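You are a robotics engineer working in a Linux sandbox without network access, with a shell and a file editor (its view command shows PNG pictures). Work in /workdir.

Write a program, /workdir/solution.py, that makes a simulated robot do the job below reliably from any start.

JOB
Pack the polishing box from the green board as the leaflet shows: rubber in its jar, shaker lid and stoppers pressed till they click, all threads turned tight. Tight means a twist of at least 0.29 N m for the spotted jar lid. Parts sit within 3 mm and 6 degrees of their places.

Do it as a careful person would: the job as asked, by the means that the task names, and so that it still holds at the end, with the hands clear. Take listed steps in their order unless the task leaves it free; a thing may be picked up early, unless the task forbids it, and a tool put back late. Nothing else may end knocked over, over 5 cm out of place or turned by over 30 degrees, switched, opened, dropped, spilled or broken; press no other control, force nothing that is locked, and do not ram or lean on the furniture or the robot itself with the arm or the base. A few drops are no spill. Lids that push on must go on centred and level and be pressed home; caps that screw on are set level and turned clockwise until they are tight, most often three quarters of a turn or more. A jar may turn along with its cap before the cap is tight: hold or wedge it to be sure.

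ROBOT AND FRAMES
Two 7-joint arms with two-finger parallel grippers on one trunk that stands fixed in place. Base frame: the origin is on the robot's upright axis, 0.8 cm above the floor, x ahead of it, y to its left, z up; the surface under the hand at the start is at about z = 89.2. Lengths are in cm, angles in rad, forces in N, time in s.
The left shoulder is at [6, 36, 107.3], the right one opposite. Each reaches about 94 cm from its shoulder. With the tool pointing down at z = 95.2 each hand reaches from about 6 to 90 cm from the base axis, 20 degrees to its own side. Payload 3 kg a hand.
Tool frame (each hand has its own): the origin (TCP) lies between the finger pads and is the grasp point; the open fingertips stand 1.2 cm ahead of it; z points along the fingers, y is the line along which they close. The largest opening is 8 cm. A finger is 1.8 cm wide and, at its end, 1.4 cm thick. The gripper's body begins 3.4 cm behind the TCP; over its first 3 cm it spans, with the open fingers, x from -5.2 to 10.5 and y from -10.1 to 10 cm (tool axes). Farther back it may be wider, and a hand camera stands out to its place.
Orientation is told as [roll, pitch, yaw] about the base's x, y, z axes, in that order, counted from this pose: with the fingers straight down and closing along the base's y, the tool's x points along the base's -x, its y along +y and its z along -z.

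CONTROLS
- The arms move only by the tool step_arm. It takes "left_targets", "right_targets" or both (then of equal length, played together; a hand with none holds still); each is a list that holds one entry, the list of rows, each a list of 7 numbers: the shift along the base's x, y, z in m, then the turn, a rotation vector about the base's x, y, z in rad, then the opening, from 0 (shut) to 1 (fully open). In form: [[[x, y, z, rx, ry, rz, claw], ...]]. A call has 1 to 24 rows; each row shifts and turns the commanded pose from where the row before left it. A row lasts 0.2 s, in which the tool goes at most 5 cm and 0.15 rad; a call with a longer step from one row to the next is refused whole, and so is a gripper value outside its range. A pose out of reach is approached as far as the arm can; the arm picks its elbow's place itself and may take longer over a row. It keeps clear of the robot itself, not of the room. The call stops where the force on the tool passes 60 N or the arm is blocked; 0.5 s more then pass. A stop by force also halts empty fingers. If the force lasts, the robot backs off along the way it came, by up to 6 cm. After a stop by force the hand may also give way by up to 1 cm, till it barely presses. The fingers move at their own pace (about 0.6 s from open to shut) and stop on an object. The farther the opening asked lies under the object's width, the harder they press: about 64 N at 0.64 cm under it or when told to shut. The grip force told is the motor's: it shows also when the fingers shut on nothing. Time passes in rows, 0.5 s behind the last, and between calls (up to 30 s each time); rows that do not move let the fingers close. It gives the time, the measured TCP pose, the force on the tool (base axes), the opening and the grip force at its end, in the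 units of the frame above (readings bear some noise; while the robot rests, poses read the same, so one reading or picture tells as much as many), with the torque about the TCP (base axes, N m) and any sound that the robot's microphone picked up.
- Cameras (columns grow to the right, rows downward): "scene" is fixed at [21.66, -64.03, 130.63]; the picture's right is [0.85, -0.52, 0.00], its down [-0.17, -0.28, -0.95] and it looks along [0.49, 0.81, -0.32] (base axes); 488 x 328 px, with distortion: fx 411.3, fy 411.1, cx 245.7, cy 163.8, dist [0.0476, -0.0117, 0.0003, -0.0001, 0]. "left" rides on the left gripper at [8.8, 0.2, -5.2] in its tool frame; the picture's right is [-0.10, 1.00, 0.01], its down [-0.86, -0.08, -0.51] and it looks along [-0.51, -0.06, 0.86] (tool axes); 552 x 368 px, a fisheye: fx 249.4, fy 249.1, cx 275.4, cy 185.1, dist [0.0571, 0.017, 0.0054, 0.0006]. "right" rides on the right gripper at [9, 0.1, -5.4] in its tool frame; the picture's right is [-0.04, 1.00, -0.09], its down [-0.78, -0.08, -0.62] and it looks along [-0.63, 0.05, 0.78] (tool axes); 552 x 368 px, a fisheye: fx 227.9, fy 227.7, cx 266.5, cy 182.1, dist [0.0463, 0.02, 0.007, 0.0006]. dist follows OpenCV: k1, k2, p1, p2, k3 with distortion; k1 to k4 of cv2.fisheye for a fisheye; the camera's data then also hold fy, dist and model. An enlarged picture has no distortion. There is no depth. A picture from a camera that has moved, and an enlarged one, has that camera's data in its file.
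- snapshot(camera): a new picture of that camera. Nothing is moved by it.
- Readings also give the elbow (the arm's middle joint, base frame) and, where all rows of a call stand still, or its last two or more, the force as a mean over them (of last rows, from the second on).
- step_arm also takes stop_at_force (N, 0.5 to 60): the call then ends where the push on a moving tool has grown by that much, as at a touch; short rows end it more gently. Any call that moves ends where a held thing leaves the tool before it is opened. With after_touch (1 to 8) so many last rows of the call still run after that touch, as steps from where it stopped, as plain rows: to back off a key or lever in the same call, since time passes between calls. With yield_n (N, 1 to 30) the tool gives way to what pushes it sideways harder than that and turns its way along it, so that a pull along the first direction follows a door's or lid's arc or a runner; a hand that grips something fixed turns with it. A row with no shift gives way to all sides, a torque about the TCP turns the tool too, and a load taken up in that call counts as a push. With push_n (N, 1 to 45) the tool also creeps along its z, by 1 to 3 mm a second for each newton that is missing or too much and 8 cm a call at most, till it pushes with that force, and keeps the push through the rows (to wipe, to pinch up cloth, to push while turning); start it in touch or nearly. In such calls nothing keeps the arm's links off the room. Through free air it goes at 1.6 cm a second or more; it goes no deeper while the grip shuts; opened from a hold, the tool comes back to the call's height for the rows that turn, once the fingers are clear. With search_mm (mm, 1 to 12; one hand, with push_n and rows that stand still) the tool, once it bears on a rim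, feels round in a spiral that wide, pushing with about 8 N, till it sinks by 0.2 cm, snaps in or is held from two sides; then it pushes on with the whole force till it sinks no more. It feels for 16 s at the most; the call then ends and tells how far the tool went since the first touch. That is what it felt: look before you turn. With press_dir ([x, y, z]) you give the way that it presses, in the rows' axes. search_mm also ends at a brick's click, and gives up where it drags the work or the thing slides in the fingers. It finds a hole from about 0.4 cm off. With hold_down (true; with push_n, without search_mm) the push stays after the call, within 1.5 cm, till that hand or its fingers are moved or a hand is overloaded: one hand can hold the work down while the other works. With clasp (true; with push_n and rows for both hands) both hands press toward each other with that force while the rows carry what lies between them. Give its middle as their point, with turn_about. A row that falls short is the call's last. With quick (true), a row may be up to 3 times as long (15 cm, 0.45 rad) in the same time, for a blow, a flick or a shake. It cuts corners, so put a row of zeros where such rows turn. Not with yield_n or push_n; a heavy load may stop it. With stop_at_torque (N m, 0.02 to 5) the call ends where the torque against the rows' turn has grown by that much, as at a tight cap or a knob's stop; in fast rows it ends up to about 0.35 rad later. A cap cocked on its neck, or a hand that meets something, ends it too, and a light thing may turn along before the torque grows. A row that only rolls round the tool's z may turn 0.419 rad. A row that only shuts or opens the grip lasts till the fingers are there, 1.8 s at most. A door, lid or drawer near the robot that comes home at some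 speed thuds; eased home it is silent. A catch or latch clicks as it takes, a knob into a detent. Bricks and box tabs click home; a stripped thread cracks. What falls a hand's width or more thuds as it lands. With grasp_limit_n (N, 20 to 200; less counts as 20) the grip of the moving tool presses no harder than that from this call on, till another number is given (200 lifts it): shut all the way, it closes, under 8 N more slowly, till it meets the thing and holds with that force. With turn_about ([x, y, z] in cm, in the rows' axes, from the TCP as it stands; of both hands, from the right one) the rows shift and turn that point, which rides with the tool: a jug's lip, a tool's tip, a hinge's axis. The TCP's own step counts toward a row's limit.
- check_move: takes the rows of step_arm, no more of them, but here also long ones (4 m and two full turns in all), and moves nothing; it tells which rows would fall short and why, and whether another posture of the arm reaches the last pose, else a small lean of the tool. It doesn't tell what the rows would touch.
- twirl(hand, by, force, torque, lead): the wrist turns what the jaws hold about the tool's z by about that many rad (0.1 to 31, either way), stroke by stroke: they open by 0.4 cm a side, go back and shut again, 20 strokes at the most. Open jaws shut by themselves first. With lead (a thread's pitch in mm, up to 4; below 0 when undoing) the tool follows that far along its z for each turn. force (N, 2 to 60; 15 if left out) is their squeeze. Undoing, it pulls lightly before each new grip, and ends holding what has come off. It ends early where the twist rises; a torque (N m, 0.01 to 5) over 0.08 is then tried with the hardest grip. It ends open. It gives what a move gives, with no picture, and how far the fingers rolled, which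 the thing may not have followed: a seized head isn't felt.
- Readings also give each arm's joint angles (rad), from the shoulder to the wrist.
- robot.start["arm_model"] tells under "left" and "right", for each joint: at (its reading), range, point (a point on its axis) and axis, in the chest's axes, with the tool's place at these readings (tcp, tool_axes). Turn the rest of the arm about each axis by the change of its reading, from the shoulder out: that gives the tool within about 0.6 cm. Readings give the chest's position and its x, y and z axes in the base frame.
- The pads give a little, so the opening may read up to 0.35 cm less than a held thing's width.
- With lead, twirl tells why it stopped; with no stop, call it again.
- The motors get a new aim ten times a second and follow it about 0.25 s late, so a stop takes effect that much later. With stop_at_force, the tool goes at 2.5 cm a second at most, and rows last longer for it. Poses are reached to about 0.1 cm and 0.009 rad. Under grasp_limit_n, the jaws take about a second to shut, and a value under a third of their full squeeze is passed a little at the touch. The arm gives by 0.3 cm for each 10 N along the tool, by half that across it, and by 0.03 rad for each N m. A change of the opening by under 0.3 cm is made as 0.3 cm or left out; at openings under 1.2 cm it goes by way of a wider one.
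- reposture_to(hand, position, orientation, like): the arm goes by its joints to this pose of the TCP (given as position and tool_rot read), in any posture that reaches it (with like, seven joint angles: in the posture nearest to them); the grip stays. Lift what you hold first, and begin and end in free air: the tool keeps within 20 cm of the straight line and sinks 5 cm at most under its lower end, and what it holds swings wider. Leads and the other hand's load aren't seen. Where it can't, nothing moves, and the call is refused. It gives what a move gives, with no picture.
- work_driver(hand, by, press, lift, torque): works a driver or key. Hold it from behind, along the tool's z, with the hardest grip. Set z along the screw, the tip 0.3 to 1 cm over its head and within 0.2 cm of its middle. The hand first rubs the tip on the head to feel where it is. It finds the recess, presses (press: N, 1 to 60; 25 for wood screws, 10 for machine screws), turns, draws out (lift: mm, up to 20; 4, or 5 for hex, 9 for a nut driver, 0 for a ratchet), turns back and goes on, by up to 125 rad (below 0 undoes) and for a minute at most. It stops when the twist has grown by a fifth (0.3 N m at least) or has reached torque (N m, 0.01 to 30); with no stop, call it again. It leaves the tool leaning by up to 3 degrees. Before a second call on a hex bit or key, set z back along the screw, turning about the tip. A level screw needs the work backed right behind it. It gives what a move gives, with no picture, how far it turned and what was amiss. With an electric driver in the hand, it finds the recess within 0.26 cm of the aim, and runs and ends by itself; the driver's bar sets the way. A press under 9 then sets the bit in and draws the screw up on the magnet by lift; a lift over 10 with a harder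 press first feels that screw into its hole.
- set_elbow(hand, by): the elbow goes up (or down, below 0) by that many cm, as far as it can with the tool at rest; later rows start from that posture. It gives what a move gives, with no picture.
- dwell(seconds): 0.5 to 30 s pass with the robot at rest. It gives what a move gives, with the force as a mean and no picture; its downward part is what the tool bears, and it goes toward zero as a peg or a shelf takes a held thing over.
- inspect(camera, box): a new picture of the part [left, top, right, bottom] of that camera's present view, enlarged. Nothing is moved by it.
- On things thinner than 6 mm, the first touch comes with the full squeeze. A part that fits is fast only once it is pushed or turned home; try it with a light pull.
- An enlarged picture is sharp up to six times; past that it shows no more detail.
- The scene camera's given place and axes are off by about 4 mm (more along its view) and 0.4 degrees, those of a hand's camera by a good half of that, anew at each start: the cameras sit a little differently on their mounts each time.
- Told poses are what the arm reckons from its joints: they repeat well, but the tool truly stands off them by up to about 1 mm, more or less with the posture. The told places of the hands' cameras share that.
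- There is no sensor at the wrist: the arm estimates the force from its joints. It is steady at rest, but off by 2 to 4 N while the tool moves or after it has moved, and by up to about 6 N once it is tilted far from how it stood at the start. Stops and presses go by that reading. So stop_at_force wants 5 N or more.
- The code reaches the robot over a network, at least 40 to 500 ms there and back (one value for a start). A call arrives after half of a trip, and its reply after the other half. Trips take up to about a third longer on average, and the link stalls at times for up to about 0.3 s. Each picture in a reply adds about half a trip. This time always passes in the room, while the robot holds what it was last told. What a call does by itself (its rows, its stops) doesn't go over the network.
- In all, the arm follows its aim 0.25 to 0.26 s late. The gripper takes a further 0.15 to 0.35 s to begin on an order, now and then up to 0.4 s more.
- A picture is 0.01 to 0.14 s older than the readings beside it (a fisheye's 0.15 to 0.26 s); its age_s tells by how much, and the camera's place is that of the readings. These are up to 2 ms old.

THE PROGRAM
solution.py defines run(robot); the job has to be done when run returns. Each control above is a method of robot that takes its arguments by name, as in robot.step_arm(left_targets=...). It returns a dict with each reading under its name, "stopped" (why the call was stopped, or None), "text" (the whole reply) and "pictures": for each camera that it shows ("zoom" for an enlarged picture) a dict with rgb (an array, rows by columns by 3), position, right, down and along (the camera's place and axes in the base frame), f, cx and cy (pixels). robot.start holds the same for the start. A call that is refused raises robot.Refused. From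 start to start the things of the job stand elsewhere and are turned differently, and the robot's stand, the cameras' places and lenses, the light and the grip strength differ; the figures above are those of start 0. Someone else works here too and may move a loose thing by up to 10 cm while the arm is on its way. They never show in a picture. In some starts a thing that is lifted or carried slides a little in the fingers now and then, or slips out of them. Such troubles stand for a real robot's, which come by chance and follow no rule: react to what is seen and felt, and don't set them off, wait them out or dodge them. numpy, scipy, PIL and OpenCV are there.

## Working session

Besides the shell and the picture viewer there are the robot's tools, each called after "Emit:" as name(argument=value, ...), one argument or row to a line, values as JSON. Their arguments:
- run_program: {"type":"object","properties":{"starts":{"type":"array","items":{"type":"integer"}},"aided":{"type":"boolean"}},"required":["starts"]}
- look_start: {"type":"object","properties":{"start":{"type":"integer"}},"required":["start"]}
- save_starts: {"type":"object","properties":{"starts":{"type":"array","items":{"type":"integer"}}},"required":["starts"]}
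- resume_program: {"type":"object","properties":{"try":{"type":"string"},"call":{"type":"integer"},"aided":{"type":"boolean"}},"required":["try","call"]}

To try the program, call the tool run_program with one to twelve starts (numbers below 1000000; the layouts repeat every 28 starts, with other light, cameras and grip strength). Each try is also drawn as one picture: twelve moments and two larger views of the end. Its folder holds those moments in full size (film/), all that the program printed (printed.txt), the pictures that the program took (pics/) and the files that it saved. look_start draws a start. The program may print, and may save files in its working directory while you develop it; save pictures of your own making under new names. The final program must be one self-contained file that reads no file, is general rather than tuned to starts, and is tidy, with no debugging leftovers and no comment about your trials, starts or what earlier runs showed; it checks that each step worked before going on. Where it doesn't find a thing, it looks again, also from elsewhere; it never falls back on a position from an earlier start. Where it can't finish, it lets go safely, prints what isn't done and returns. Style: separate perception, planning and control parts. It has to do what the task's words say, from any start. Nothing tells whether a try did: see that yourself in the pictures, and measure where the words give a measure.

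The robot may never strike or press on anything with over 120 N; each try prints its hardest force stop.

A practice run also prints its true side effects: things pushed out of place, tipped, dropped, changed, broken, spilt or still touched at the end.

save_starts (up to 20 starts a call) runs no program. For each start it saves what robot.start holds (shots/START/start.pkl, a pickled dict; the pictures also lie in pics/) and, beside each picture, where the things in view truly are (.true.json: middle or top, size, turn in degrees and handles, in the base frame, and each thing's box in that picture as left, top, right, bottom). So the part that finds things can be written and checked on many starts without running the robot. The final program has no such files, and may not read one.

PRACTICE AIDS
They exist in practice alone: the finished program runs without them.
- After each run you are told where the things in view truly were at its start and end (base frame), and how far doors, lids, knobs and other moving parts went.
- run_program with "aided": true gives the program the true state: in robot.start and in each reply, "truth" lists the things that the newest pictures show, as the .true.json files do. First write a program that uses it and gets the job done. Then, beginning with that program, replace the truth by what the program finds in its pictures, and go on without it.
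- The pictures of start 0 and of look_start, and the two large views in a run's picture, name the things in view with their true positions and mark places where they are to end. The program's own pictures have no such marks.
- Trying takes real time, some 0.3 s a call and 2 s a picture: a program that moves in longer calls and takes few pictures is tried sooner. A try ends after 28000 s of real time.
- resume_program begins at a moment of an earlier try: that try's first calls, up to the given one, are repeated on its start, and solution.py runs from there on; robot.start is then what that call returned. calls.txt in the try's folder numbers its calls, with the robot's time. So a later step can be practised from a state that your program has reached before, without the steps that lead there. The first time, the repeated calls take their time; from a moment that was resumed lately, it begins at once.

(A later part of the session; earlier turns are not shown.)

```bash
cd /workdir && cat src/00_head.py src/10_geometry.py src/20_shapes.py src/24_hand.py
```

```text
"""Packs the polishing box in the order that its leaflet shows.

The file has five parts: geometry, the shapes of the kit, perception, planning and control.
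Lengths are in cm, angles in rad, forces in N.
"""
import itertools
import re
from dataclasses import dataclass, field
from functools import cache, cached_property

import cv2
import numpy as np
from scipy import ndimage, optimize
from scipy.spatial.transform import Rotation


# ======================================================================================
# Geometry
# ======================================================================================

X, Y, Z = np.eye(3)


def norm(v):
    return np.sqrt(np.einsum("...i,...i", v, v))


def unit(v):
    v = np.asarray(v, float)
    return v / np.maximum(norm(v), 1e-9)[..., None]


def turn(rotvec):
    return cv2.Rodrigues(np.asarray(rotvec, float))[0]


def rotvec_of(matrix):
    return Rotation.from_matrix(matrix).as_rotvec()


def wrap(angle):
    return (angle + np.pi) % (2 * np.pi) - np.pi


def heading_of(v):
    return np.arctan2(v[..., 1], v[..., 0])


def level(angle):
    """The horizontal unit vector with this heading."""
    return np.stack([np.cos(angle), np.sin(angle), np.zeros_like(angle, float)], -1)


def angle_between(a, b):
    return np.arccos(np.clip(np.sum(unit(a) * unit(b), -1), -1, 1))


def shortest_turn(a, b):
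    """The smallest rotation that takes direction a to direction b."""
    axis = np.cross(a, b)
    if norm(axis) < 1e-8:
        axis = np.cross(a, X if abs(a[0]) < 0.9 else Y)
    return turn(unit(axis) * angle_between(a, b))


def steps(low, high, spacing):
    """Evenly spread values from low to high, at most spacing apart."""
    return np.linspace(low, high, int(np.ceil(abs(high - low) / spacing - 1e-9)) + 1)


def grid(*axes):
    return np.stack(np.meshgrid(*axes, indexing="ij"), -1).reshape(-1, len(axes)).astype(float)


def disc(radius):
    """A round kernel with this radius in cells."""
    span = np.arange(-int(radius + 0.4), int(radius + 0.4) + 1)
    return (np.hypot(*np.meshgrid(span, span)) <= radius + 0.4).astype(np.uint8)


class Pose:
    """A rigid frame: its origin p and its axes, the columns of R."""

    def __init__(self, p=(0, 0, 0), R=None):
        self.p = np.array(p, float)
        self.R = np.eye(3) if R is None else np.array(R, float)

    def __mul__(self, other):
        return Pose(self.p + self.R @ other.p, self.R @ other.R)

    @property
    def axis(self):
        return self.R[:, 2]

    def inverse(self):
        return Pose(-self.R.T @ self.p, self.R.T)

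    def apply(self, points):
        return np.asarray(points) @ self.R.T + self.p

    def local(self, points):
        return (np.asarray(points) - self.p) @ self.R

    def shifted(self, shift):
        return Pose(self.p + shift, self.R)

    def turned(self, matrix, about=None):
        about = self.p if about is None else about
        return Pose(about + matrix @ (self.p - about), matrix @ self.R)

    def toward(self, other, share):
        return Pose(self.p + share * (other.p - self.p), turn(share * rotvec_of(other.R @ self.R.T)) @ self.R)


# ======================================================================================
# Shapes
# ======================================================================================

class Shape:
    """A solid in its own frame.

    skin, normals and paints sample its surface; outline(eye) gives the points and tangents
    of the edges seen from there; contains(points) tells which points lie inside.
    """

    def hides(self, points, eye):
        """Which of the points this solid hides from the eye."""
        rays = unit(eye - points)
        middle = -np.sum(points * rays, -1)
        half = np.sqrt(np.maximum(self.reach ** 2 - np.sum(points ** 2, -1) + middle ** 2, 0))
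        near, far = np.maximum(middle - half, 0.12), np.minimum(middle + half, norm(eye - points))
        hidden = far > near
        if hidden.any():
            depths = near[hidden, None] + (far - near)[hidden, None] * (np.arange(24) / 23) ** 1.5
            hidden[hidden] = self.contains(points[hidden, None] + depths[..., None] * rays[hidden, None]).any(1)
        return hidden

    def lift(self, axes):
        """How far the origin lies above the lowest point when the solid has these axes."""
        return -(self.skin @ axes[2]).min()

    @cached_property
    def dabs(self):
        """An even choice of some two hundred painted points of the skin."""
        painted = np.flatnonzero(self.paints != "")
        return painted[(np.arange(200) * 0.618034 % 1 * len(painted)).astype(int)]


class Lathe(Shape):
    """A solid of revolution about z, with its origin at half its height.

    The profile runs from the middle of the foot to the middle of the top. Each row gives a
    radius, a height, the paint of the stretch that ends there, and whether that ring shows
    as a line.
    """

    def __init__(self, profile, height=None):
        rz = np.array([row[:2] for row in profile], float)
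        self.height, self.radius = height or rz[:, 1].max(), rz[:, 0].max()
        self.symmetries = np.array([turn(angle * Z) for angle in np.radians(np.arange(0, 360, 10))])
        self.rz = rz = rz - [0, self.height / 2]
        self.reach = norm(rz).max()
        self.lined = np.array([len(row) > 3 for row in profile])
        self.slopes = unit(np.diff(rz, axis=0)[:, ::-1] * [1, -1])
        skin, normals, paints = [], [], []
        for a, b, slope, row in zip(rz, rz[1:], self.slopes, profile[1:]):
            for share in steps(0, 1, min(0.16 / norm(b - a), 0.5))[1:]:
                r, z = a + share * (b - a)
                ring = level(steps(0, 2 * np.pi, 0.16 / max(r, 0.1))[1:])
                skin.append(r * ring + z * Z)
                normals.append(slope[0] * ring + slope[1] * Z)
                paints += [row[2] if share < 1 else ""] * len(ring)
        self.skin, self.normals, self.paints = np.vstack(skin), np.vstack(normals), np.array(paints)
        section = np.zeros((int(self.height * 50) + 9, int(self.radius * 50) + 5), np.uint8)
        cv2.fillPoly(section, [np.round((rz + [0, self.height / 2]) * 50 + [0, 4]).astype(np.int32)], 1)
        self.section = cv2.erode(section, np.ones((5, 5))).astype(bool)

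    def aligned(self, axes, like):
        """Of the axes that give the same solid as these, those nearest to like."""
        return shortest_turn(like[:, 2], axes[:, 2]) @ like

    def contains(self, points):
        rows, columns = self.section.shape
        r = np.minimum(np.hypot(points[..., 0], points[..., 1]) * 50 + 0.5, columns - 1)
        z = np.clip((points[..., 2] + self.height / 2) * 50 + 4.5, 0, rows - 1)
        return self.section[z.astype(int), r.astype(int)]

    @cache
    def rings(self, spacing):
        """Points round every ring of the profile: the ring's number, the point and its tangent."""
        angles = [steps(0, 2 * np.pi, spacing / r)[1:] for r in self.rz[1:-1, 0]]
        ring, angles = np.repeat(np.arange(len(angles)) + 1, list(map(len, angles))), np.concatenate(angles)
        return ring, self.rz[ring, :1] * level(angles) + self.rz[ring, 1:] * Z, level(angles + np.pi / 2)

    @cache
    def flanks(self, spacing):
        """Points along every stretch of the profile: the stretch's number, the point and its tangent."""
        lines = [line_points(a, b, spacing) for a, b in zip(self.rz, self.rz[1:])]
        return np.repeat(np.arange(len(lines)), [len(line) for line, _ in lines]), *joined(lines)

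    def outline(self, eye, spacing):
        swing = self.slopes[:, 0] * np.hypot(eye[0], eye[1])
        bias = self.slopes[:, 1] * eye[2] - np.sum(self.slopes * self.rz[:-1], 1)
        ring, points, tangents = self.rings(spacing)
        cosines = tangents @ level(heading_of(eye) + np.pi / 2)
        before, after = (swing[k] * cosines + bias[k] > 0 for k in (ring - 1, ring))
        shown = np.where(self.lined[ring], before | after, before ^ after)
        edges = [(points[shown], tangents[shown])]
        grazed = (abs(bias) < abs(swing))[self.flanks(spacing)[0]]
        stretch, *flank = (values[grazed] for values in self.flanks(spacing))
        for side in (-1, 1):
            radial = level(heading_of(eye) + side * np.arccos(-bias[stretch] / swing[stretch]))
            edges.append([rz[:, :1] * radial + rz[:, 1:] * Z for rz in flank])
        points, tangents = joined(edges)
        seen = ~self.hides(points, eye)
        return points[seen], tangents[seen]


class Brick(Shape):
    """A cuboid with bevelled edges."""

    def __init__(self, size, bevel=0.0, paint=""):
        self.half, self.bevel = np.array(size) / 2, bevel
        self.height, self.radius, self.reach = size[2], norm(self.half[:2]), norm(self.half)
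        self.symmetries = Rotation.create_group("D4" if size[0] == size[1] else "D2").as_matrix()
        skin, normals, paints = [], [], []
        for k, side in itertools.product(range(3), (-1, 1)):
            face = grid(*[[side * h] if i == k else steps(bevel - h, h - bevel, 0.16)
                          for i, h in enumerate(self.half)])
            skin.append(face)
            normals.append(np.tile(side * np.eye(3)[k], (len(face), 1)))
            paints += [paint] * len(face)
        self.skin, self.normals, self.paints = np.vstack(skin), np.vstack(normals), np.array(paints)

    def aligned(self, axes, like):
        return max(axes @ self.symmetries, key=lambda other: np.sum(other * like))

    def contains(self, points):
        return (abs(points) < self.half - self.bevel / 2).all(-1)

    def outline(self, eye, spacing):
        corners = np.vstack([grid(*[(-h, h) for h in self.half - self.bevel * (1 - e)]) for e in np.eye(3)])
        seen = (corners - eye) @ shortest_turn(Z, -eye)
        rim = corners[cv2.convexHull((1000 * seen[:, :2] / seen[:, 2:]).astype(np.float32), returnPoints=False)[:, 0]]
        return polygon_points(rim, spacing)


class Easel(Shape):
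    """A leaning sheet with its stand, with its origin in the middle of the sheet."""

    def __init__(self, width, setback, height, depth):
        self.half, self.back = np.array([width, setback, height]) / 2, depth - setback / 2
        self.reach = norm(self.half + (depth - setback) * Y)
        self.corners = self.half * [[-1, -1, -1], [1, -1, -1], [1, 1, 1], [-1, 1, 1]]
        self.skin = grid(steps(-width / 2, width / 2, 0.2), steps(-setback / 2, self.back, 0.2), [0])
        self.skin[:, 2] = np.minimum(self.skin[:, 1] / self.half[1], 1) * self.half[2]

    def contains(self, points):
        x, y, z = np.moveaxis(points / self.half, -1, 0)
        return (abs(x) < 1.02) & (points[..., 1] < self.back) & (z < np.minimum(y, 1) + 0.05) & (z > -1)


def line_points(a, b, spacing):
    """Points along a straight edge, and their tangents."""
    a, b = np.asarray(a, float), np.asarray(b, float)
    count = int(norm(b - a) / spacing + 0.5)
    return a + ((np.arange(count) + 0.5) / max(count, 1))[:, None] * (b - a), np.tile(unit(b - a), (count, 1))


def polygon_points(corners, spacing):
    return joined(line_points(a, b, spacing) for a, b in zip(corners, np.roll(corners, 1, 0)))


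def joined(edges):
    points, tangents = zip(*edges)
    return np.vstack(points), np.vstack(tangents)


def loop_points(centre, size, spacing):
    """Points and tangents round a level circle (one size) or rectangle (two sizes)."""
    if len(size) == 1:
        angles = steps(0, 2 * np.pi, 2 * spacing / size[0])[1:]
        return centre + size[0] / 2 * level(angles), level(angles + np.pi / 2)
    corners = centre + np.array([[1, 1, 0], [-1, 1, 0], [-1, -1, 0], [1, -1, 0]]) * [size[0] / 2, size[1] / 2, 0]
    return polygon_points(corners, spacing)


def crosses_box(points, eye, low, high):
    """Which of the sight lines from the eye to the points pass through the box."""
    rays = points - eye
    rays = np.where(abs(rays) < 1e-9, 1e-9, rays)
    a, b = (np.asarray(low) - eye) / rays, (np.asarray(high) - eye) / rays
    return np.maximum(np.minimum(a, b).max(-1), 0) < np.minimum(np.maximum(a, b).min(-1), 1)


# The hand, as boxes in the tool's frame.

HANDS = ("left", "right")
DOWN = np.diag([-1.0, 1.0, -1.0])
TIP = 1.2
WIDEST = 8.0
PAD_MIDDLE, PAD_HALF = 0.35, (0.9, 1.0, 0.85)
PALM = ((-2.1, -10.3, -6.0), (2.1, 10.3, -3.4))
HAND_BOXES = [
    PALM,
    ((-2.7, -10.3, -8.0), (2.7, 10.3, -6.0)),
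    ((-3.2, -10.4, -11.5), (3.2, 10.4, -8.0)),
    ((-3.6, -9.0, -15.0), (3.6, 9.0, -11.5)),
    ((-4.4, -3.5, -24.0), (4.4, 3.5, -10.5)),
    ((-5.3, -2.5, -8.2), (-2.7, 2.5, -4.3)),
    ((2.7, -0.8, -9.8), (7.5, 0.8, -6.5)),
    ((7.3, -1.7, -8.3), (11.0, 1.7, -4.7)),
]


def finger_boxes(opening):
    """Pad, slant and root of both fingers."""
    boxes = []
    for half, inner, outer, back, front in ((0.9, 0, 1.4, -0.5, TIP), (1.0, 0.8, 2.1, -1.4, -0.5),
                                            (1.05, 1.2, 2.65, -3.4, -1.4)):
        for side in (-1, 1):
            near, far = sorted((side * (opening / 2 + inner), side * (opening / 2 + outer)))
            boxes.append(((-half, near, back), (half, far, front)))
    return boxes



def cloud_of(boxes, spacing):
    """Points on the faces of the boxes."""
    clouds = []
    for low, high in boxes:
        points = grid(*[steps(a, b, spacing) for a, b in zip(low, high)])
        clouds.append(points[(np.isclose(points, low) | np.isclose(points, high)).any(1)])
    return np.vstack(clouds)


@cache
def finger_cloud(opening):
    boxes = finger_boxes(opening)
    return np.vstack([cloud_of(boxes[:2], 0.3), cloud_of(boxes[2:], 0.55)])


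BODY_CLOUD = np.vstack([cloud_of([box], 0.8 if box[1][2] > -7 else 1.5) for box in HAND_BOXES])
```

```bash
cd /workdir && cat src/25_kit.py src/28_scene.py
```

```text
# The box and the board. Places are given in the box's frame: the origin lies under its
# middle on the board, x runs along the row of bottles toward the brush, y from the front
# to that row.

TABLE, DECK = -1.2, 4.6
BOX_SIZE = (24.2, 16.6, 5.0)
BAIZE_SIZE = (56.4, 24.4)
LEAFLET = Easel(42.0, 15.1, 26.5, 19.3)


@dataclass
class Level:
    """A level circle (one size) or rectangle (two sizes) at some height, sunk below rim if a hole."""
    centre: tuple
    size: tuple
    height: float
    rim: float = DECK

    def covers(self, places):
        if len(self.size) == 1:
            return norm(places - self.centre) < self.size[0] / 2
        return (abs(places - self.centre) < np.divide(self.size, 2)).all(-1)

    def edge(self, height, spacing):
        return loop_points(np.array([*self.centre, height]), self.size, spacing)


TERRACES = [
    Level((0.0, 0.2), (58.0, 26.0), 0.0, TABLE),
    Level((0.0, 0.2), BAIZE_SIZE, 0.0, 0.0),
    Level((19.5, -8.8), (12.0, 3.2), 1.4, 0.0),
    Level((-25.5, -8.8), (3.6, 3.6), 2.6, 0.0),
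    Level((0.0, 0.0), BOX_SIZE[:2], BOX_SIZE[2], 0.0),
    Level((0.0, 0.0), (22.6, 15.0), DECK, BOX_SIZE[2]),
]
RACK_HOLES = [Level((x, -8.8), (1.2,), 0.4, 1.4) for x in (15.5, 19.5, 23.5)] + [Level((-25.5, -8.8), (1.05,), 0.1, 2.6)]
POCKETS = {
    "polish bottle": Level((-7.8, 4.4), (4.76,), 1.1),
    "spirit bottle": Level((-0.5, 4.4), (4.16,), 1.1),
    "oil bottle": Level((6.2, 4.4), (3.56,), 1.1),
    "brush": Level((10.2, 4.8), (1.0,), 1.1),
    "shellac stick": Level((10.2, 0.4), (1.44, 1.44), 1.1),
    "jar": Level((-7.2, -3.8), (5.96,), 2.2),
    "shaker": Level((-0.3, -4.2), (3.66,), 2.3),
    "cork block": Level((7.2, -4.4), (6.76, 2.76), 2.3),
}
HOLES = RACK_HOLES + list(POCKETS.values())


# The loose parts. A part's own z points up when it is packed. Paints are ranges of hue
# (degrees), saturation and brightness.

LINE = True
PAINTS = {
    "amber": ((17, 38), (0.56, 1.0), (140, 255)),
    "black": ((0, 360), (0.0, 0.15), (15, 95)),
    "blue": ((205, 245), (0.45, 1.0), (50, 255)),
    "brass": ((20, 45), (0.5, 1.0), (35, 150)),
    "bristle": ((5, 38), (0.22, 0.48), (30, 85)),
    "brown": ((5, 26), (0.48, 0.8), (55, 185)),
    "cloth": ((-20, 40), (0.1, 0.5), (10, 50)),
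    "cork": ((22, 40), (0.34, 0.55), (85, 240)),
    "cream": ((10, 80), (0.04, 0.3), (140, 255)),
    "frill": ((-10, 28), (0.22, 0.6), (70, 220)),
    "handle": ((5, 26), (0.6, 1.0), (55, 220)),
    "red": ((-32, 6), (0.45, 1.0), (70, 255)),
    "tin": ((0, 360), (0.0, 0.15), (62, 255)),
    "yellow": ((28, 56), (0.5, 1.0), (55, 255)),
}


@dataclass
class Grasp:
    """The tool's pose in a part's frame, the width between the pads and how poor the hold is."""
    tool: Pose
    width: float
    cost: float


@dataclass
class Band:
    """A stretch of even width that the pads can close on, along y, with z as its length.

    span, and the heights that the pads' middle may take, count from the part's foot. The pads
    may also stand aside by the offsets; flat is the half width of a level face.
    """
    width: float
    span: tuple
    heights: tuple
    offsets: tuple = (0.0,)
    flat: float = 0.0
    cost: float = 0.0
    frame: Pose = None


class Kind:
    """One sort of part: its solid, what shows of it, how it can lie and how it can be held."""

    def __init__(self, name, shape, bands, tilts=(0, 90), look=None, clarity=0.65):
        self.name, self.shape, self.bands, self.look, self.clarity = name, shape, bands, look or shape, clarity
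        self.rests = [turn(np.radians(tilt) * X) for tilt in tilts]

    @cached_property
    def grasps(self):
        grasps, skin = [], self.shape.skin[::5]
        for band in self.bands:
            frame = band.frame or Pose(-self.shape.height / 2 * Z)
            face = grid(steps(-band.flat, band.flat, 0.1), [0], steps(*band.span, 0.05))
            boxes = np.array(HAND_BOXES + finger_boxes(band.width + 0.2)) + 0.07 * np.array([[-1], [1]])
            for height, offset, pitch in itertools.product(band.heights, band.offsets, np.radians(np.arange(-180, 180, 7.5))):
                axes = turn(pitch * Y) @ DOWN
                tool = Pose(height * Z + np.copysign(offset, pitch) * X - PAD_MIDDLE * axes[:, 2], axes)
                touched = face[(abs(tool.local(face) - PAD_MIDDLE * Z) < PAD_HALF).all(1)]
                contact = min(norm(np.ptp(touched, axis=0)), 1.7) if len(touched) else 0
                points = (frame * tool).local(skin)[:, None]
                if contact > 0.5 and not ((points > boxes[:, 0]) & (points < boxes[:, 1])).all(-1).any():
                    grasps.append(Grasp(frame * tool, band.width, band.cost + 0.8 / contact + 0.4 * offset))
        return grasps


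def bottle(name, r, paint):
    return Kind(name, Lathe([(0, 0), (r - 0.17, 0, paint), (r, 0.17, paint), (r, 2.4, paint), (r, 6.0, ""),
                             (r, 6.4, paint), (0.95, 8.0, paint), (0.95, 8.5, paint), (1.03, 8.6, paint),
                             (1.03, 9.8, paint), (0.58, 9.8, paint, LINE), (0.58, 8.2, ""), (0, 8.2, "")]),
                [Band(2.06, (8.6, 9.8), (9.2, 9.45)), Band(2 * r, (0.2, 6.4), (5.6, 6.2), cost=0.2)])


def lid(name, r, height, paint, side, heights):
    return Kind(name, Lathe([(0, 0), (r - 0.2, 0, paint, LINE), (r, 0, paint), (r, height - 0.1, side),
                             (r - 0.05, height, paint, LINE), (0, height, paint)]),
                [Band(2 * r, (0, height), heights)], tilts=(0, 180, 90))


JAR = Kind("jar", Lathe([(0, 0), (2.9, 0, ""), (2.9, 3.6, ""), (2.5, 5.0, ""), (2.8, 5.35, ""), (2.5, 5.5, ""),
                         (2.5, 6.8, ""), (0, 6.8, "")]),
           [Band(5.0, (5.6, 6.8), (6.6, 6.9)), Band(5.8, (0.2, 3.6), (2.8,), cost=0.5)],
           look=Lathe([(2.5, 5.3), (2.82, 5.3, "red"), (2.82, 5.4, "red"), (2.5, 5.5, "red"), (2.5, 5.25, "red"),
                       (2.6, 5.25, "")], height=6.8))
RUBBER = Kind("rubber", Lathe([(0, 0), (1.5, 0, ""), (1.65, 1.0, ""), (1.38, 2.8, ""), (1.38, 5.4, ""), (0, 5.4, "")]),
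              [Band(2.76, (3.0, 5.4), (5.3, 5.6))],
              look=Lathe([(0, 0), (1.45, 0, "cloth"), (1.62, 0.3, "cloth"), (1.65, 1.2, "cloth"), (1.45, 2.4, "cloth"),
                          (1.0, 3.9, "cloth"), (1.55, 4.8, "frill"), (1.55, 5.1, "frill"), (0, 4.9, "frill")], height=5.4),
              clarity=0.4)
JAR_LID = lid("spotted jar lid", 2.75, 1.4, "red", "red", (1.1, 1.3, 1.5))
SHAKER = Kind("shaker", Lathe([(0, 0), (1.75, 0, "tin"), (1.75, 0.3, ""), (1.75, 3.4, "yellow"), (1.75, 3.7, "tin"),
                               (1.57, 3.7, "tin"), (1.57, 4.3, "tin"), (1.5, 4.4, "tin"), (0, 4.4, "tin")]),
              [Band(3.5, (0, 3.7), (3.4, 3.75))], tilts=(0, 90))
SHAKER_LID = lid("shaker lid", 1.85, 1.1, "tin", "", (1.05, 1.25, 1.42))
STICK = Kind("shellac stick", Brick((1.3, 1.3, 6.0), 0.05, "amber"),
             [Band(1.3, (0, 6), (5.0, 5.5, 5.9), (0.0, 0.4, 0.8), 0.65),
              Band(6.0, (-0.65, 0.65), (0.4, 0.8), flat=0.65, frame=Pose(R=turn(np.pi / 2 * X)))], tilts=(90, 0))
BLOCK = Kind("cork block", Brick((6.6, 2.6, 4.4), 0.2, "cork"),
             [Band(2.6, (0.2, 4.2), (3.5, 3.8, 4.1), (0.0, 2.0), 3.1),
              Band(6.6, (0.2, 4.2), (3.8, 4.15), (0.0, 0.3), 1.1, 0.4, Pose(-2.2 * Z, turn(np.pi / 2 * Z))),
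              Band(4.4, (-1.1, 1.1), (0.3,), (0.0, 2.0), 3.1, 0.4, Pose(R=turn(np.pi / 2 * X)))])
BLOCK.rests.append(turn(np.pi / 2 * Y))
POLISH = bottle("polish bottle", 2.3, "brown")
SPIRIT = bottle("spirit bottle", 2.0, "blue")
OIL = bottle("oil bottle", 1.7, "cream")
STOPPER = Kind("stopper", Lathe([(0, 0), (0.43, 0, "cork"), (0.55, 0.15, "cork"), (0.55, 1.0, "cork", LINE),
                                 (1.05, 1.0, "black", LINE), (1.05, 2.08, "black"), (0.98, 2.2, "black", LINE),
                                 (0, 2.2, "black")]),
               [Band(2.1, (1.0, 2.15), (0.75, 1.1, 1.6, 2.05, 2.3), (0.0, 0.4))], tilts=(0, 180, 90, 60), clarity=0.6)
BRUSH = Kind("brush", Lathe([(0, 0), (0.42, 0, "handle"), (0.45, 3.8, "handle"), (0.65, 5.5, "handle"),
                             (0.65, 8.3, "handle"), (0.68, 8.35, ""), (0.68, 9.5, "brass"), (0.9, 10.7, "bristle"),
                             (0.3, 12.4, "bristle"), (0, 12.4, "bristle")]),
             [Band(1.33, (5.5, 9.5), (6.6, 7.6, 8.4, 8.85), (0.0, 0.4, 0.8))])


@dataclass(eq=False)
class Step:
    """One step of the leaflet: a part goes into a pocket, or onto the part that stands there.

    foot is the height of the part's foot above the pocket's floor, depth how far it slides
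    in, and short how far above its place it may be let go.
    """
    kind: Kind
    host: Kind = None
    foot: float = 0.0
    depth: float = None
    short: float = 0.0
    finish: str = None

    def __post_init__(self):
        self.pocket = POCKETS[(self.host or self.kind).name]
        self.depth = self.depth or DECK - self.pocket.height
        self.name = self.kind.name + (f" of the {self.host.name}" if self.kind is STOPPER else "")
        self.place = Pose([*self.pocket.centre, self.pocket.height + self.foot + self.kind.shape.height / 2])


STEPS = [
    [Step(JAR)],
    [Step(RUBBER, JAR, 0.33, 6.5, 2.6)],
    [Step(JAR_LID, JAR, 6.0, 0.8, finish="screw")],
    [Step(SHAKER)],
    [Step(SHAKER_LID, SHAKER, 3.7, 0.7, 0.2, "press")],
    [Step(STICK), Step(BLOCK)],
    [Step(kind) for kind in (POLISH, SPIRIT, OIL)],
    [Step(STOPPER, kind, 8.8, 1.0, 0.4, "press") for kind in (POLISH, SPIRIT, OIL)],
    [Step(BRUSH)],
]


@dataclass(eq=False)
class Part:
    kind: Kind
    pose: Pose = None
    packed: bool = False


class Scene:
    """What is known of the table: the box's pose, the parts, and points on other things."""

    def __init__(self):
        self.box = None
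        self.parts = [Part(kind) for kind in (SPIRIT, OIL, POLISH, JAR_LID, BLOCK, STICK, SHAKER, JAR, SHAKER_LID, BRUSH,
                                              RUBBER, STOPPER, STOPPER, STOPPER)]
        self.leaflet = None
        self.clutter = np.zeros((0, 3))

    def others(self, *left_out):
        return [part for part in self.parts if part.pose is not None and part not in left_out]

    def solids(self, *left_out):
        """The shapes and poses of the leaflet and the parts."""
        parts = [(part.kind.shape, part.pose) for part in self.others(*left_out)]
        return parts + [(LEAFLET, self.leaflet)] * (self.leaflet is not None)

    def ground(self, points):
        """The height of the table, board or box under each point."""
        places = self.box.local(points)[..., :2]
        heights = np.full(places.shape[:-1], TABLE)
        for area in TERRACES + HOLES:
            heights[area.covers(places)] = area.height
        return self.box.p[2] + heights

    def hides(self, points, eye, *left_out):
        """Which points the board's fittings, the leaflet or an opaque part hide from the eye."""
        hidden, local = np.zeros(len(points), bool), self.box.local(points)
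        for area in TERRACES:
            centre, half = np.array(area.centre), np.divide(area.size, 2)
            hidden |= crosses_box(local, self.box.local(eye), [*(centre - half), TABLE], [*(centre + half), area.height - 0.5])
        for shape, pose in self.solids(*left_out):
            if shape is not JAR.shape:
                hidden |= shape.hides(pose.local(points), pose.local(eye))
        return hidden
```

```bash
cd /workdir && cat src/30_view.py src/35_box.py
```

```text
# ======================================================================================
# Perception
# ======================================================================================

CHANNELS = np.array([[0.4, 0.4, 0.2], [1.2, -1.2, 0], [0, 1.2, -1.2]], np.float32)


class View:
    """A picture with its camera, and the pose and opening of the hand that carries it."""

    def __init__(self, picture, hand=None, tool=None, opening=0.0, distance=42.0):
        self.rgb = np.ascontiguousarray(picture["rgb"])
        self.told = Pose(picture["position"], np.c_[picture["right"], picture["down"], picture["along"]])
        self.pose = self.told
        self.focal = np.array([picture["f"], picture.get("fy", picture["f"])])
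        self.centre = np.array([picture["cx"], picture["cy"]])
        self.size = np.array(self.rgb.shape[1::-1])
        self.model, self.dist = picture.get("model"), picture.get("dist")
        self.hand, self.tool, self.opening, self.scale = hand, tool, opening, picture["f"] / distance
        self.smooth = cv2.GaussianBlur(self.rgb.astype(np.float32), (0, 0), 0.7) @ CHANNELS.T
        self.maps = {}

    def project(self, points, pose=None):
        q = (pose or self.pose).local(points)
        if self.model == "fisheye":
            r = np.maximum(norm(q[..., :2]), 1e-9)
            angle = np.minimum(np.arctan2(r, q[..., 2]), 1.5)
            scale = angle * np.polyval([*self.dist[::-1], 1], angle ** 2) / r
        else:
            scale = 1 / np.maximum(q[..., 2], 0.1)
            if self.model:
                r2 = np.minimum((norm(q[..., :2]) * scale) ** 2, 2)
                scale = scale * (1 + self.dist[0] * r2 + self.dist[1] * r2 ** 2)
        return q[..., :2] * scale[..., None] * self.focal + self.centre

    def scale_at(self, point):
        """Pixels per cm at this point."""
        return self.focal[0] / max(self.pose.local(point)[2], 1.0)

    def frames(self, points):
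        pixels = self.project(points)
        return ((pixels > 3) & (pixels < self.size - 4)).all(-1)

    def stencil(self, points, width):
        """A mask of the pixels within about width cm of the points."""
        mask = np.zeros(self.rgb.shape[:2], np.uint8)
        columns, rows = np.round(self.project(points[self.frames(points)])).astype(int).T
        mask[rows, columns] = 1
        return cv2.dilate(mask, disc(width * self.scale + 0.5))

    def shows(self, points):
        """Which points lie inside the picture and are not behind the camera's own hand."""
        seen = self.frames(points)
        if self.tool is not None:
            low, high = np.array(finger_boxes(self.opening) + [PALM]).transpose(1, 0, 2)
            seen &= ~crosses_box(self.tool.local(points)[..., None, :], self.tool.local(self.pose.p),
                                 low - 0.12, high + 0.12).any(-1)
        return seen

    def snap(self, points, tangents, reach):
        """Looks across each edge point for the nearest clear edge within reach pixels.

        Gives the pixels found, the edges' normals in the picture and weights from 0 to 1.
        """
        pixels = self.project(points)
        along = unit(self.project(points + 0.01 * tangents) - pixels)
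        across = along[:, ::-1] * [1, -1]
        offsets = np.arange(-np.ceil(reach) - 2, np.ceil(reach) + 2.1, 0.5)
        spots = (pixels[:, None, None] + offsets[:, None, None] * across[:, None, None]
                 + np.arange(-3, 3.1, 1.5)[:, None] * along[:, None, None])
        profile = sample(self.smooth, spots).mean(2)
        contrast = norm(profile[:, 4:] - profile[:, :-4]) / (profile[..., 0].mean(1)[:, None] + 12)
        left, middle, right, offsets = contrast[:, :-2], contrast[:, 1:-1], contrast[:, 2:], offsets[3:-3]
        clear = middle ** 2 / (middle ** 2 + 0.07 ** 2) * ((middle >= left) & (middle > right))
        best = (clear * middle ** 0.2 * np.exp(-(offsets / reach) ** 2)).argmax(1)
        left, middle, right, clear = (a[np.arange(len(best)), best] for a in (left, middle, right, clear))
        fine = np.clip(0.25 * (left - right) / np.minimum(left - 2 * middle + right, -1e-6), -0.25, 0.25)
        return pixels + (offsets[best] + fine)[:, None] * across, across, clear


def sample(image, pixels):
    """The image's values at these pixels, interpolated."""
    count = pixels.size // 2
    padded = np.zeros((count // 256 + 1, 256, 2), np.float32)
    padded.reshape(-1, 2)[:count] = pixels.reshape(-1, 2)
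    values = cv2.remap(image, padded, None, cv2.INTER_LINEAR, borderMode=cv2.BORDER_REPLICATE)
    return values.reshape(-1, *image.shape[2:])[:count].reshape(*pixels.shape[:-1], *image.shape[2:])


def edge_map(view, slack):
    """For eight directions, how clear an edge runs within slack pixels of each pixel."""
    slack = int(np.clip(round(slack), 1, 16))
    if ("edges", slack) not in view.maps:
        image = cv2.GaussianBlur(view.smooth, (0, 0), 0.5 + 0.1 * slack)
        light = cv2.blur(image[..., 0], (9, 9)) + 12
        dx, dy = (cv2.Sobel(image, -1, *order, scale=0.25 + 0.012 * slack) for order in ((1, 0), (0, 1)))
        xx, yy, xy = (np.sum(a * b, -1) / light ** 2 for a, b in ((dx, dx), (dy, dy), (dx, dy)))
        layers = []
        for angle in np.arange(8) * np.pi / 4:
            aligned = np.maximum((xx - yy) * np.float32(np.cos(angle)) + 2 * xy * np.float32(np.sin(angle)), 0)
            layer = aligned ** 3 / ((xx + yy) ** 2 + 1e-12) / (xx + yy + 0.07 ** 2)
            layers.append(cv2.GaussianBlur(cv2.dilate((255 * layer).astype(np.uint8), disc(slack - 1)), (0, 0), 0.5 * slack))
        view.maps["edges", slack] = np.stack(layers)
    return view.maps["edges", slack]


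def edge_votes(view, points, tangents, shifts, slack):
    """How well the edges show in the view for each shift of them, allowing slack cm."""
    layers = edge_map(view, slack * view.scale_at(points.mean(0)))
    along = view.project(points + 0.01 * tangents) - view.project(points)
    layer = np.round(heading_of(along) * 8 / np.pi + 4).astype(int) % 8
    pixels = np.round(view.project(points + shifts[:, None])).astype(int)
    inside = ((pixels >= 0) & (pixels < view.size)).all(-1)
    pixels = pixels * inside[..., None]
    return np.where(inside, layers[layer, pixels[..., 1], pixels[..., 0]], 70).mean(1) / 255


def edge_equations(view, points, tangents, reach):
    """For each edge point: how the picture's edge moves with the point, the misfit in pixels,
    and a weight that fades for faint and for distant edges."""
    found, across, clear = view.snap(points, tangents, reach)
    pixels = view.project(points)
    slopes = np.stack([np.sum((view.project(points + 0.01 * e) - pixels) * across, -1) / 0.01 for e in np.eye(3)], -1)
    misfit = np.sum((found - pixels) * across, -1)
    return slopes, misfit, clear / (1 + (2 * misfit / reach) ** 2) ** 2


def pocket_edges(names, spacing):
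    return joined(POCKETS[name].edge(DECK, spacing) for name in names)


def find_baize(views, height):
    """The rough pose of the green board in wide pictures, or None."""
    cells = grid(np.arange(10, 130), np.arange(-90, 90), [height])
    votes = []
    for view in views:
        red, green, blue = np.log(cv2.GaussianBlur(view.rgb, (0, 0), 1).astype(np.float32) + 8).transpose(2, 0, 1)
        greenness = np.clip((green - 0.6 * red - 0.4 * blue - 0.08) / 0.08, 0, 1) * (green > red) * (green > blue)
        votes.append(sample(greenness, view.project(cells)) * view.shows(cells))
    votes = np.sqrt(np.mean(votes, 0)).reshape(120, 180).astype(np.float32)
    best, found = 0.25, None
    for yaw in np.radians(np.arange(-180, 0, 2)):
        local = abs(grid(np.arange(-36, 37), np.arange(-36, 37), [0]) @ turn(yaw * Z))[:, :2]
        baize = (local < np.array(BAIZE_SIZE) / 2).all(1)
        free = baize & (local > np.array(BOX_SIZE[:2]) / 2).any(1)
        border = ~baize & (local < np.array(BAIZE_SIZE) / 2 + 4).all(1)
        match = cv2.filter2D(votes, -1, (free / free.sum() - border / free.sum()).reshape(73, 73))
        if match.max() > best:
            best, found = match.max(), Pose(cells[match.argmax()], turn(yaw * Z))
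    return found


def find_box(view, guess):
    """The box's pose from its pockets in one picture, searched near the guess, or None."""
    points, tangents = pocket_edges(POCKETS, 1.2)
    sight = guess.apply(DECK * Z) - view.pose.p
    places = grid(steps(-5, 5, 0.4), steps(-5, 5, 0.4), [0])
    shifts = np.vstack([places + rise * sight / sight[2] for rise in (-2, -0.7, 0.7, 2)])
    best, box = 0, guess
    for yaw in np.radians(np.r_[-12:13:2, 168:193:2]):
        pose = guess.turned(turn(yaw * Z))
        votes = edge_votes(view, pose.apply(points), tangents @ pose.R.T, shifts, 0.3)
        if votes.max() > best:
            best, box = votes.max(), pose.shifted(shifts[votes.argmax()])
    box, match = fit_drawing(box, *pocket_edges(POCKETS, 0.3), [view], (10, 10, 8, 6, 4, 3, 2), 5.0)
    return box if match > 0.5 else None


def fit_drawing(pose, points, tangents, views, reaches, rise, hidden=None):
    """Fits place and heading of a level set of edges, whose height may be off by about rise.

    Gives the pose and the share of the edges that were found.
    """
    start, match = pose, 0.0
    stiffness = np.array([0.01, 0.01, (3 / rise) ** 2, 1.0])
    seen = [view.shows(pose.apply(points)) for view in views]
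    if hidden:
        seen = [shown & ~hidden(pose.apply(points), view.pose.p) for view, shown in zip(views, seen)]
    if np.sum(seen) < 25:
        return pose, match
    for reach in reaches:
        rows, misfits, weights = [], [], []
        for view, shown in zip(views, seen):
            placed = pose.apply(points[shown])
            slopes, misfit, weight = edge_equations(view, placed, tangents[shown] @ pose.R.T, reach)
            rows.append(np.c_[slopes, np.cross(placed - pose.p, slopes)[:, 2]])
            misfits.append(misfit)
            weights.append(weight)
        rows, misfits, weights = np.vstack(rows), np.concatenate(misfits), np.concatenate(weights)
        change = np.linalg.solve(rows.T * weights @ rows + np.diag(stiffness),
                                 rows.T @ (weights * misfits) + stiffness * np.r_[start.p - pose.p, 0])
        pose, match = pose.turned(turn(change[3] * Z)).shifted(change[:3]), weights.mean()
    return pose, match


def find_leaflet(views, box):
    """The pose of the leaflet, which stands somewhere behind the board, or None."""
    pose = box * Pose([0, BAIZE_SIZE[1] / 2 + LEAFLET.half[1] + 5, TABLE + LEAFLET.half[2]])
    points, tangents = polygon_points(LEAFLET.corners, 0.5)
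    shifts = grid(steps(-8, 8, 0.3), steps(-4, 4, 0.3), [0]) @ box.R.T
    inward = -unit(points)
    votes = np.zeros(len(shifts))
    for view in views:
        seen = view.shows(pose.apply(points))
        inner, outer = (sample(view.smooth[..., 0], view.project(pose.apply((points + step * inward)[seen]) + shifts[:, None]))
                        for step in (0.5, -0.5))
        votes += np.log((inner + 10) / (outer + 10)).clip(0, 0.8).sum(1)
    pose, match = fit_drawing(pose.shifted(shifts[votes.argmax()]), points, tangents, views, (8, 6, 4, 3), 0.1)
    return pose if match > 0.25 else None


def calibrate(views, box):
    """Finds how a hand's camera truly sits, from its views of the box, whose height is known.

    Gives the camera's offset from its told pose, and the box's pose.
    """
    points, tangents = pocket_edges(POCKETS, 0.25)
    sightings = []
    for view in views:
        pose, match = fit_drawing(box, points, tangents, [view], (22, 22, 16, 12, 8, 6, 4, 3, 2), 5.0)
        if match > 0.5:
            seen = view.shows(pose.apply(points))
            sightings.append((view, points[seen], *view.snap(pose.apply(points[seen]), tangents[seen] @ pose.R.T, 2)))

    def unpack(x):
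        return Pose(x[:3], turn(x[3:6])), box.turned(turn(x[8] * Z)).shifted([x[6], x[7], 0])

    def misfits(x):
        offset, pose = unpack(x)
        return np.concatenate([clear * np.sum((view.project(pose.apply(local), view.told * offset) - found) * across, -1)
                               for view, local, found, across, clear in sightings] + [x / spread])

    spread = np.array([0.3, 0.3, 0.3, 0.006, 0.006, 0.006, 2, 2, 0.1])
    return unpack(optimize.least_squares(misfits, np.zeros(9), x_scale=spread, loss="soft_l1").x)
```

```bash
cd /workdir && cat src/40_parts.py
```

```text
def paint_map(view, paint):
    """How well each pixel agrees with a paint, from 0 to 1."""
    if paint not in view.maps:
        soft = cv2.GaussianBlur(view.rgb.astype(np.float32), (0, 0), 0.8)
        hue, saturation, value = cv2.split(cv2.cvtColor(soft, cv2.COLOR_RGB2HSV))
        hues, saturations, values = PAINTS[paint]
        off_hue = np.maximum(abs((hue - np.mean(hues) + 180) % 360 - 180) - np.ptp(hues) / 2, 0)
        misfit = ((np.radians(off_hue) * saturation / 0.07) ** 2
                  + ((saturation - saturation.clip(*saturations)) / 0.08) ** 2
                  + (np.log((value + 1) / (value.clip(*values) + 1)) / 0.25) ** 2)
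        view.maps[paint] = np.exp(-misfit).astype(np.float32)
        if paint == "frill":
            light, grain = np.log(view.smooth[..., 0] + 10), 0.3 * view.scale
            speckle = cv2.GaussianBlur(abs(light - cv2.GaussianBlur(light, (0, 0), grain)), (0, 0), grain)
            view.maps[paint] *= np.clip((speckle - 0.03) / 0.05, 0, 1)
    return view.maps[paint]


def fixed_edges(view, box):
    """A mask of the edges of the board and the box in the view."""
    if "fixed" not in view.maps:
        edges = [area.edge(area.rim, 0.05) for area in TERRACES + HOLES] + [area.edge(area.height, 0.05) for area in TERRACES]
        view.maps["fixed"] = view.stencil(box.apply(joined(edges)[0]), 0.15)
    return view.maps["fixed"]


LIKELY, SURE = 0.5, 0.75


class Finder:
    """Finds one part in a set of views."""

    def __init__(self, scene, part, views):
        self.scene, self.part, self.views = scene, part, views
        self.kind, self.look = part.kind, part.kind.look

    def shown(self, view, points):
        return view.shows(points) & ~self.scene.hides(points, view.pose.p, self.part)

    def outline(self, view, pose):
        """The points and tangents of the outline that the view can show, and their share of it."""
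        points, tangents = self.look.outline(pose.local(view.pose.p), 0.06 * self.look.reach)
        points = pose.apply(points)
        seen = self.shown(view, points) & (sample(fixed_edges(view, self.scene.box), view.project(points)) == 0)
        return points[seen], tangents[seen] @ pose.R.T, seen.sum() / max(len(seen), 1)

    def paint_votes(self, view, pose, shifts, thorough=False):
        """How well the part's paints show in the view, for each shift of it."""
        look, eye = self.look, pose.local(view.pose.p)
        points, paints = look.skin[look.dabs], look.paints[look.dabs]
        weights = np.maximum(np.sum(unit(eye - points) * look.normals[look.dabs], -1) - 0.2, 0)
        weights[weights > 0] *= ~look.hides(points[weights > 0], eye)
        if thorough:
            weights *= self.shown(view, pose.apply(points))
        votes, shares = [np.full(len(shifts), 0.3)], [0.01]
        for paint in set(paints[weights > 0]):
            these = (paints == paint) & (weights > 0)
            found = sample(paint_map(view, paint), view.project(pose.apply(points[these]) + shifts[:, None]))
            votes.append(found @ weights[these] / weights[these].sum())
            shares.append(weights[these].sum() ** 0.7)
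        return (np.exp(np.average(np.log(np.array(votes) + 0.15), 0, shares)) - 0.15).clip(0)

    def match(self, pose):
        """How well the views show the part's outline and paints at this pose, from 0 to 1."""
        scores, shares = [0.0], [0.1 * min(len(self.views), 3)]
        for view in self.views:
            points, tangents, share = self.outline(view, pose)
            if len(points) > 5:
                edges = edge_equations(view, points, tangents, 1.5 + 0.12 * view.scale_at(pose.p))[2].mean()
                paints = self.paint_votes(view, pose, np.zeros((1, 3)), True)[0]
                scores.append(edges * np.sqrt(paints) * (self.ends_there(view, points) if self.kind is RUBBER else 1))
                shares.append(share)
        return np.average(scores, weights=shares) / self.kind.clarity

    @staticmethod
    def ends_there(view, outline):
        """Near 1 if no frill shows round the outline, as it would for a larger rubber."""
        pixels = view.project(outline)
        ways = level(np.arange(32) * np.pi / 16)[:, :2]
        ring = pixels[(pixels @ ways.T).argmax(0)] + 0.9 * view.scale_at(outline[0]) * ways
        return (1 - sample(paint_map(view, "frill"), ring).mean()) ** 3

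    def fit(self, prior, spread, frame=np.eye(3), reaches=(0.5, 0.35, 0.25, 0.15, 0.1, 0.1)):
        """Fits the outline; spread tells how far it may shift and turn along the frame's axes."""
        pose, axes = prior, np.kron(np.eye(2), frame)
        stiffness = axes / np.square(spread) @ axes.T
        for reach in reaches:
            system, pull = stiffness.copy(), stiffness @ np.r_[prior.p - pose.p, rotvec_of(prior.R @ pose.R.T)]
            for view in self.views:
                points, tangents, _ = self.outline(view, pose)
                if len(points) > 5:
                    scale = view.scale_at(pose.p)
                    slopes, misfit, weight = edge_equations(view, points, tangents, 1.2 + reach * scale)
                    rows = np.c_[slopes, np.cross(points - pose.p, slopes)]
                    weight = 0.2 * weight / (0.4 + 0.025 * scale) ** 2
                    system, pull = system + rows.T * weight @ rows, pull + rows.T @ (weight * misfit)
            change = np.linalg.solve(system, pull)
            pose = pose.turned(turn(change[3:])).shifted(change[:3])
        return pose

    def search(self):
        """The best match anywhere in the views, and its pose."""
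        spots = self.footings()
        sources = [(self.hole_guesses(), len(HOLES))]
        sources += [(self.guesses(rest, spots), 4 if len(self.headings(rest)) == 1 else 1) for rest in self.kind.rests]
        best = 0.0, None
        for count, enough in ((2, 0.8), (4, 0.75), (8, 0.65), (16, 0)):
            guesses = [guess for source, share in sources for guess in itertools.islice(source, count * share)]
            guesses.sort(key=lambda guess: -guess[0])
            poses = (pose for votes, pose in guesses if votes > max(0.35 * self.kind.clarity, 0.7 * guesses[0][0]) and self.has_room(pose))
            for pose in itertools.islice(poses, 4):
                score, pose = Finder(self.scene, self.part, [view for view in self.views if view.frames(pose.p)]).refine(pose)
                if score > best[0] and self.has_room(pose):
                    best = score, pose
            if best[0] > enough:
                break
        return best

    def footings(self):
        """Points that a part can stand on; near a step in the ground, on both of its levels."""
        places = grid(steps(-56, 56, 0.35), steps(-38, 32, 0.35))
        spots = [np.c_[places, np.full(len(places), TABLE)][~TERRACES[0].covers(1.08 * places)]]
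        spots += [np.c_[places, np.full(len(places), area.height)][area.covers(places - np.sign(places - area.centre))]
                  for area in TERRACES[:1] + TERRACES[2:4] + TERRACES[5:]]
        spots = self.scene.box.apply(np.vstack(spots))
        if self.scene.leaflet is not None:
            spots = spots[~LEAFLET.contains(self.scene.leaflet.local(spots + Z))]
        return spots[np.sum([view.frames(spots + Z) for view in self.views], 0) >= min(2, len(self.views))]

    @cached_property
    def marks(self):
        """For each view, how much of the part's paints, and of unexplained edges, lies round each pixel."""
        def around(image, size):
            window = (int(size) | 1,) * 2
            return cv2.blur(cv2.blur(image.astype(np.float32), window), window).clip(0)

        maps, extent = [], norm(self.look.skin[self.look.dabs].std(0))
        known = np.vstack([part.pose.apply(part.kind.look.skin) for part in self.scene.others(self.part)] + [-Z])
        for view in self.views:
            free = 1 - view.stencil(known, 0.3)
            edges = edge_map(view, 1).max(0) / 255 * free * (1 - cv2.dilate(fixed_edges(view, self.scene.box), disc(1)))
            paints = [around(paint_map(view, paint) * free, 1.8 * extent * view.scale) + 0.005
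                      for paint in set(self.look.paints[self.look.dabs])]
            maps.append(np.sqrt(np.max(paints, 0) * np.min(paints, 0)).clip(0, 0.3)
                        * around(edges ** 2, 1.8 * extent * view.scale).clip(0, 0.08))
        return maps

    def headings(self, rest):
        """The headings worth trying for the part when it rests so."""
        if isinstance(self.look, Brick):
            return np.arange(12) * np.pi / 12
        return [0] if abs(rest[2, 2]) > 0.99 else steps(0, 2 * np.pi, min(1.2 / self.look.reach, 0.5))[1:]

    def guesses(self, rest, spots):
        """The best rough pose in each patch of the ground, likeliest patch first, with its votes."""
        centres = spots + self.kind.shape.lift(rest) * Z
        middles = centres + (self.look.skin[self.look.dabs].mean(0) @ rest[2]) * Z
        seen = np.array([view.frames(middles) for view in self.views])
        marks = np.array([sample(marks, view.project(middles)) for view, marks in zip(self.views, self.marks)])
        hints = (marks ** 0.25 * seen).sum(0) / (seen.sum(0) + 0.5)
        headings = self.headings(rest)
        likely = np.argsort(-hints)[:np.sum(hints > 0.5 * hints.max())]
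        while len(likely):
            shifts = centres[likely] - centres[likely[0]]
            patch = (abs(shifts) < (3.5 if len(headings) == 1 else 2.2)).all(1)
            poses = [Pose(centres[likely[0]], turn(heading * Z) @ rest) for heading in headings]
            votes = np.array([self.votes(pose, shifts[patch]) for pose in poses])
            which, shift = np.unravel_index(votes.argmax(), votes.shape)
            yield votes.max(), poses[which].shifted(shifts[patch][shift])
            likely = likely[~patch]

    def hole_guesses(self):
        """The part standing in each hole, with the votes for that."""
        for hole in HOLES:
            pose = self.scene.box * Pose([*hole.centre, hole.height + self.kind.shape.height / 2])
            yield self.votes(pose, np.zeros((1, 3)))[0], pose

    def votes(self, pose, shifts):
        """A quick, lenient match for each shift of the pose."""
        votes = [np.zeros(len(shifts))]
        for view in self.views:
            if view.frames(pose.p):
                points, tangents = self.look.outline(pose.local(view.pose.p), 0.14 * self.look.reach)
                votes.append(edge_votes(view, pose.apply(points), tangents @ pose.R.T, shifts, 0.25)
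                             * np.sqrt(self.paint_votes(view, pose, shifts)))
        return np.sum(votes, 0) / (len(votes) - 0.7)

    def refine(self, pose):
        """The match and exact pose near this one: resting flat, or aslant over a step in the ground."""
        loose = (1, 1, 0.6, 0.3, 0.3, 0.3)
        slants = [self.fit(pose, loose, reaches=(0.6, 0.5, 0.4, 0.3, 0.2, 0.15, 0.1))]
        flats = [self.fit(self.laid_flat(start), (1, 1, 0.03, 0.002, 0.002, 0.3)) for start in (pose, slants[0])]
        skin = slants[0].apply(self.kind.shape.skin[::10])
        ground = self.scene.ground(skin)
        if np.ptp(ground) > 0.1:
            uphill = unit((ground - ground.mean()) @ skin * [1, 1, 0])
            slants.append(self.fit(Pose(slants[0].p, turn(0.35 * np.cross(uphill, Z)) @ flats[1].R), loose))
        scored = [(self.match(pose) * (1.0 if self.is_stable(pose) else 0.75), pose) for pose in flats]
        scored += [(self.match(pose) * (0.9 if np.ptp(ground) > 0.1 and self.is_stable(pose) else 0.7), pose) for pose in slants]
        return max(scored, key=lambda pair: pair[0])

    def is_stable(self, pose):
        """Whether the part rests on the ground all round its middle, without sinking into it."""
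        skin = pose.apply(self.kind.shape.skin[::3])
        outward = 0.2 * unit((skin - pose.p) * [1, 1, 0])
        grounds = np.array([self.scene.ground(skin + shift) for shift in (-outward, outward)])
        feet = skin[skin[:, 2] < grounds.max(0) + 0.22] - pose.p
        return (len(feet) > 0 and (skin[:, 2] < grounds.min(0) - 0.3).mean() < 0.01
                and (feet @ level(np.arange(16) * np.pi / 8).T).max(0).min() > -0.15)

    def laid_flat(self, pose):
        """The nearest pose in which the part rests on level ground."""
        shape, up = self.kind.shape, pose.R[2]
        if isinstance(shape, Brick):
            ups = np.vstack([np.eye(3), -np.eye(3)])
        else:
            ups = np.array([rest[2, 2] * Z + norm(rest[2, :2]) * unit(up * [1, 1, 0]) for rest in self.kind.rests])
        axes = shortest_turn(pose.R @ ups[(ups @ up).argmax()], Z) @ pose.R
        heights = np.unique(self.scene.ground(pose.apply(shape.skin[::20]))) + shape.lift(axes)
        return Pose([*pose.p[:2], heights[abs(heights - pose.p[2]).argmin()]], axes)

    def has_room(self, pose):
        """Whether the part can lie so without reaching into the box or another thing."""
        points = pose.apply(0.8 * self.kind.shape.skin[::20])
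        taken = points[:, 2] < self.scene.ground(points) - 1.2
        for shape, other in self.scene.solids(self.part):
            if (self.kind, shape) != (RUBBER, JAR.shape):
                taken |= shape.contains(other.local(points))
        return taken.mean() < 0.08
```

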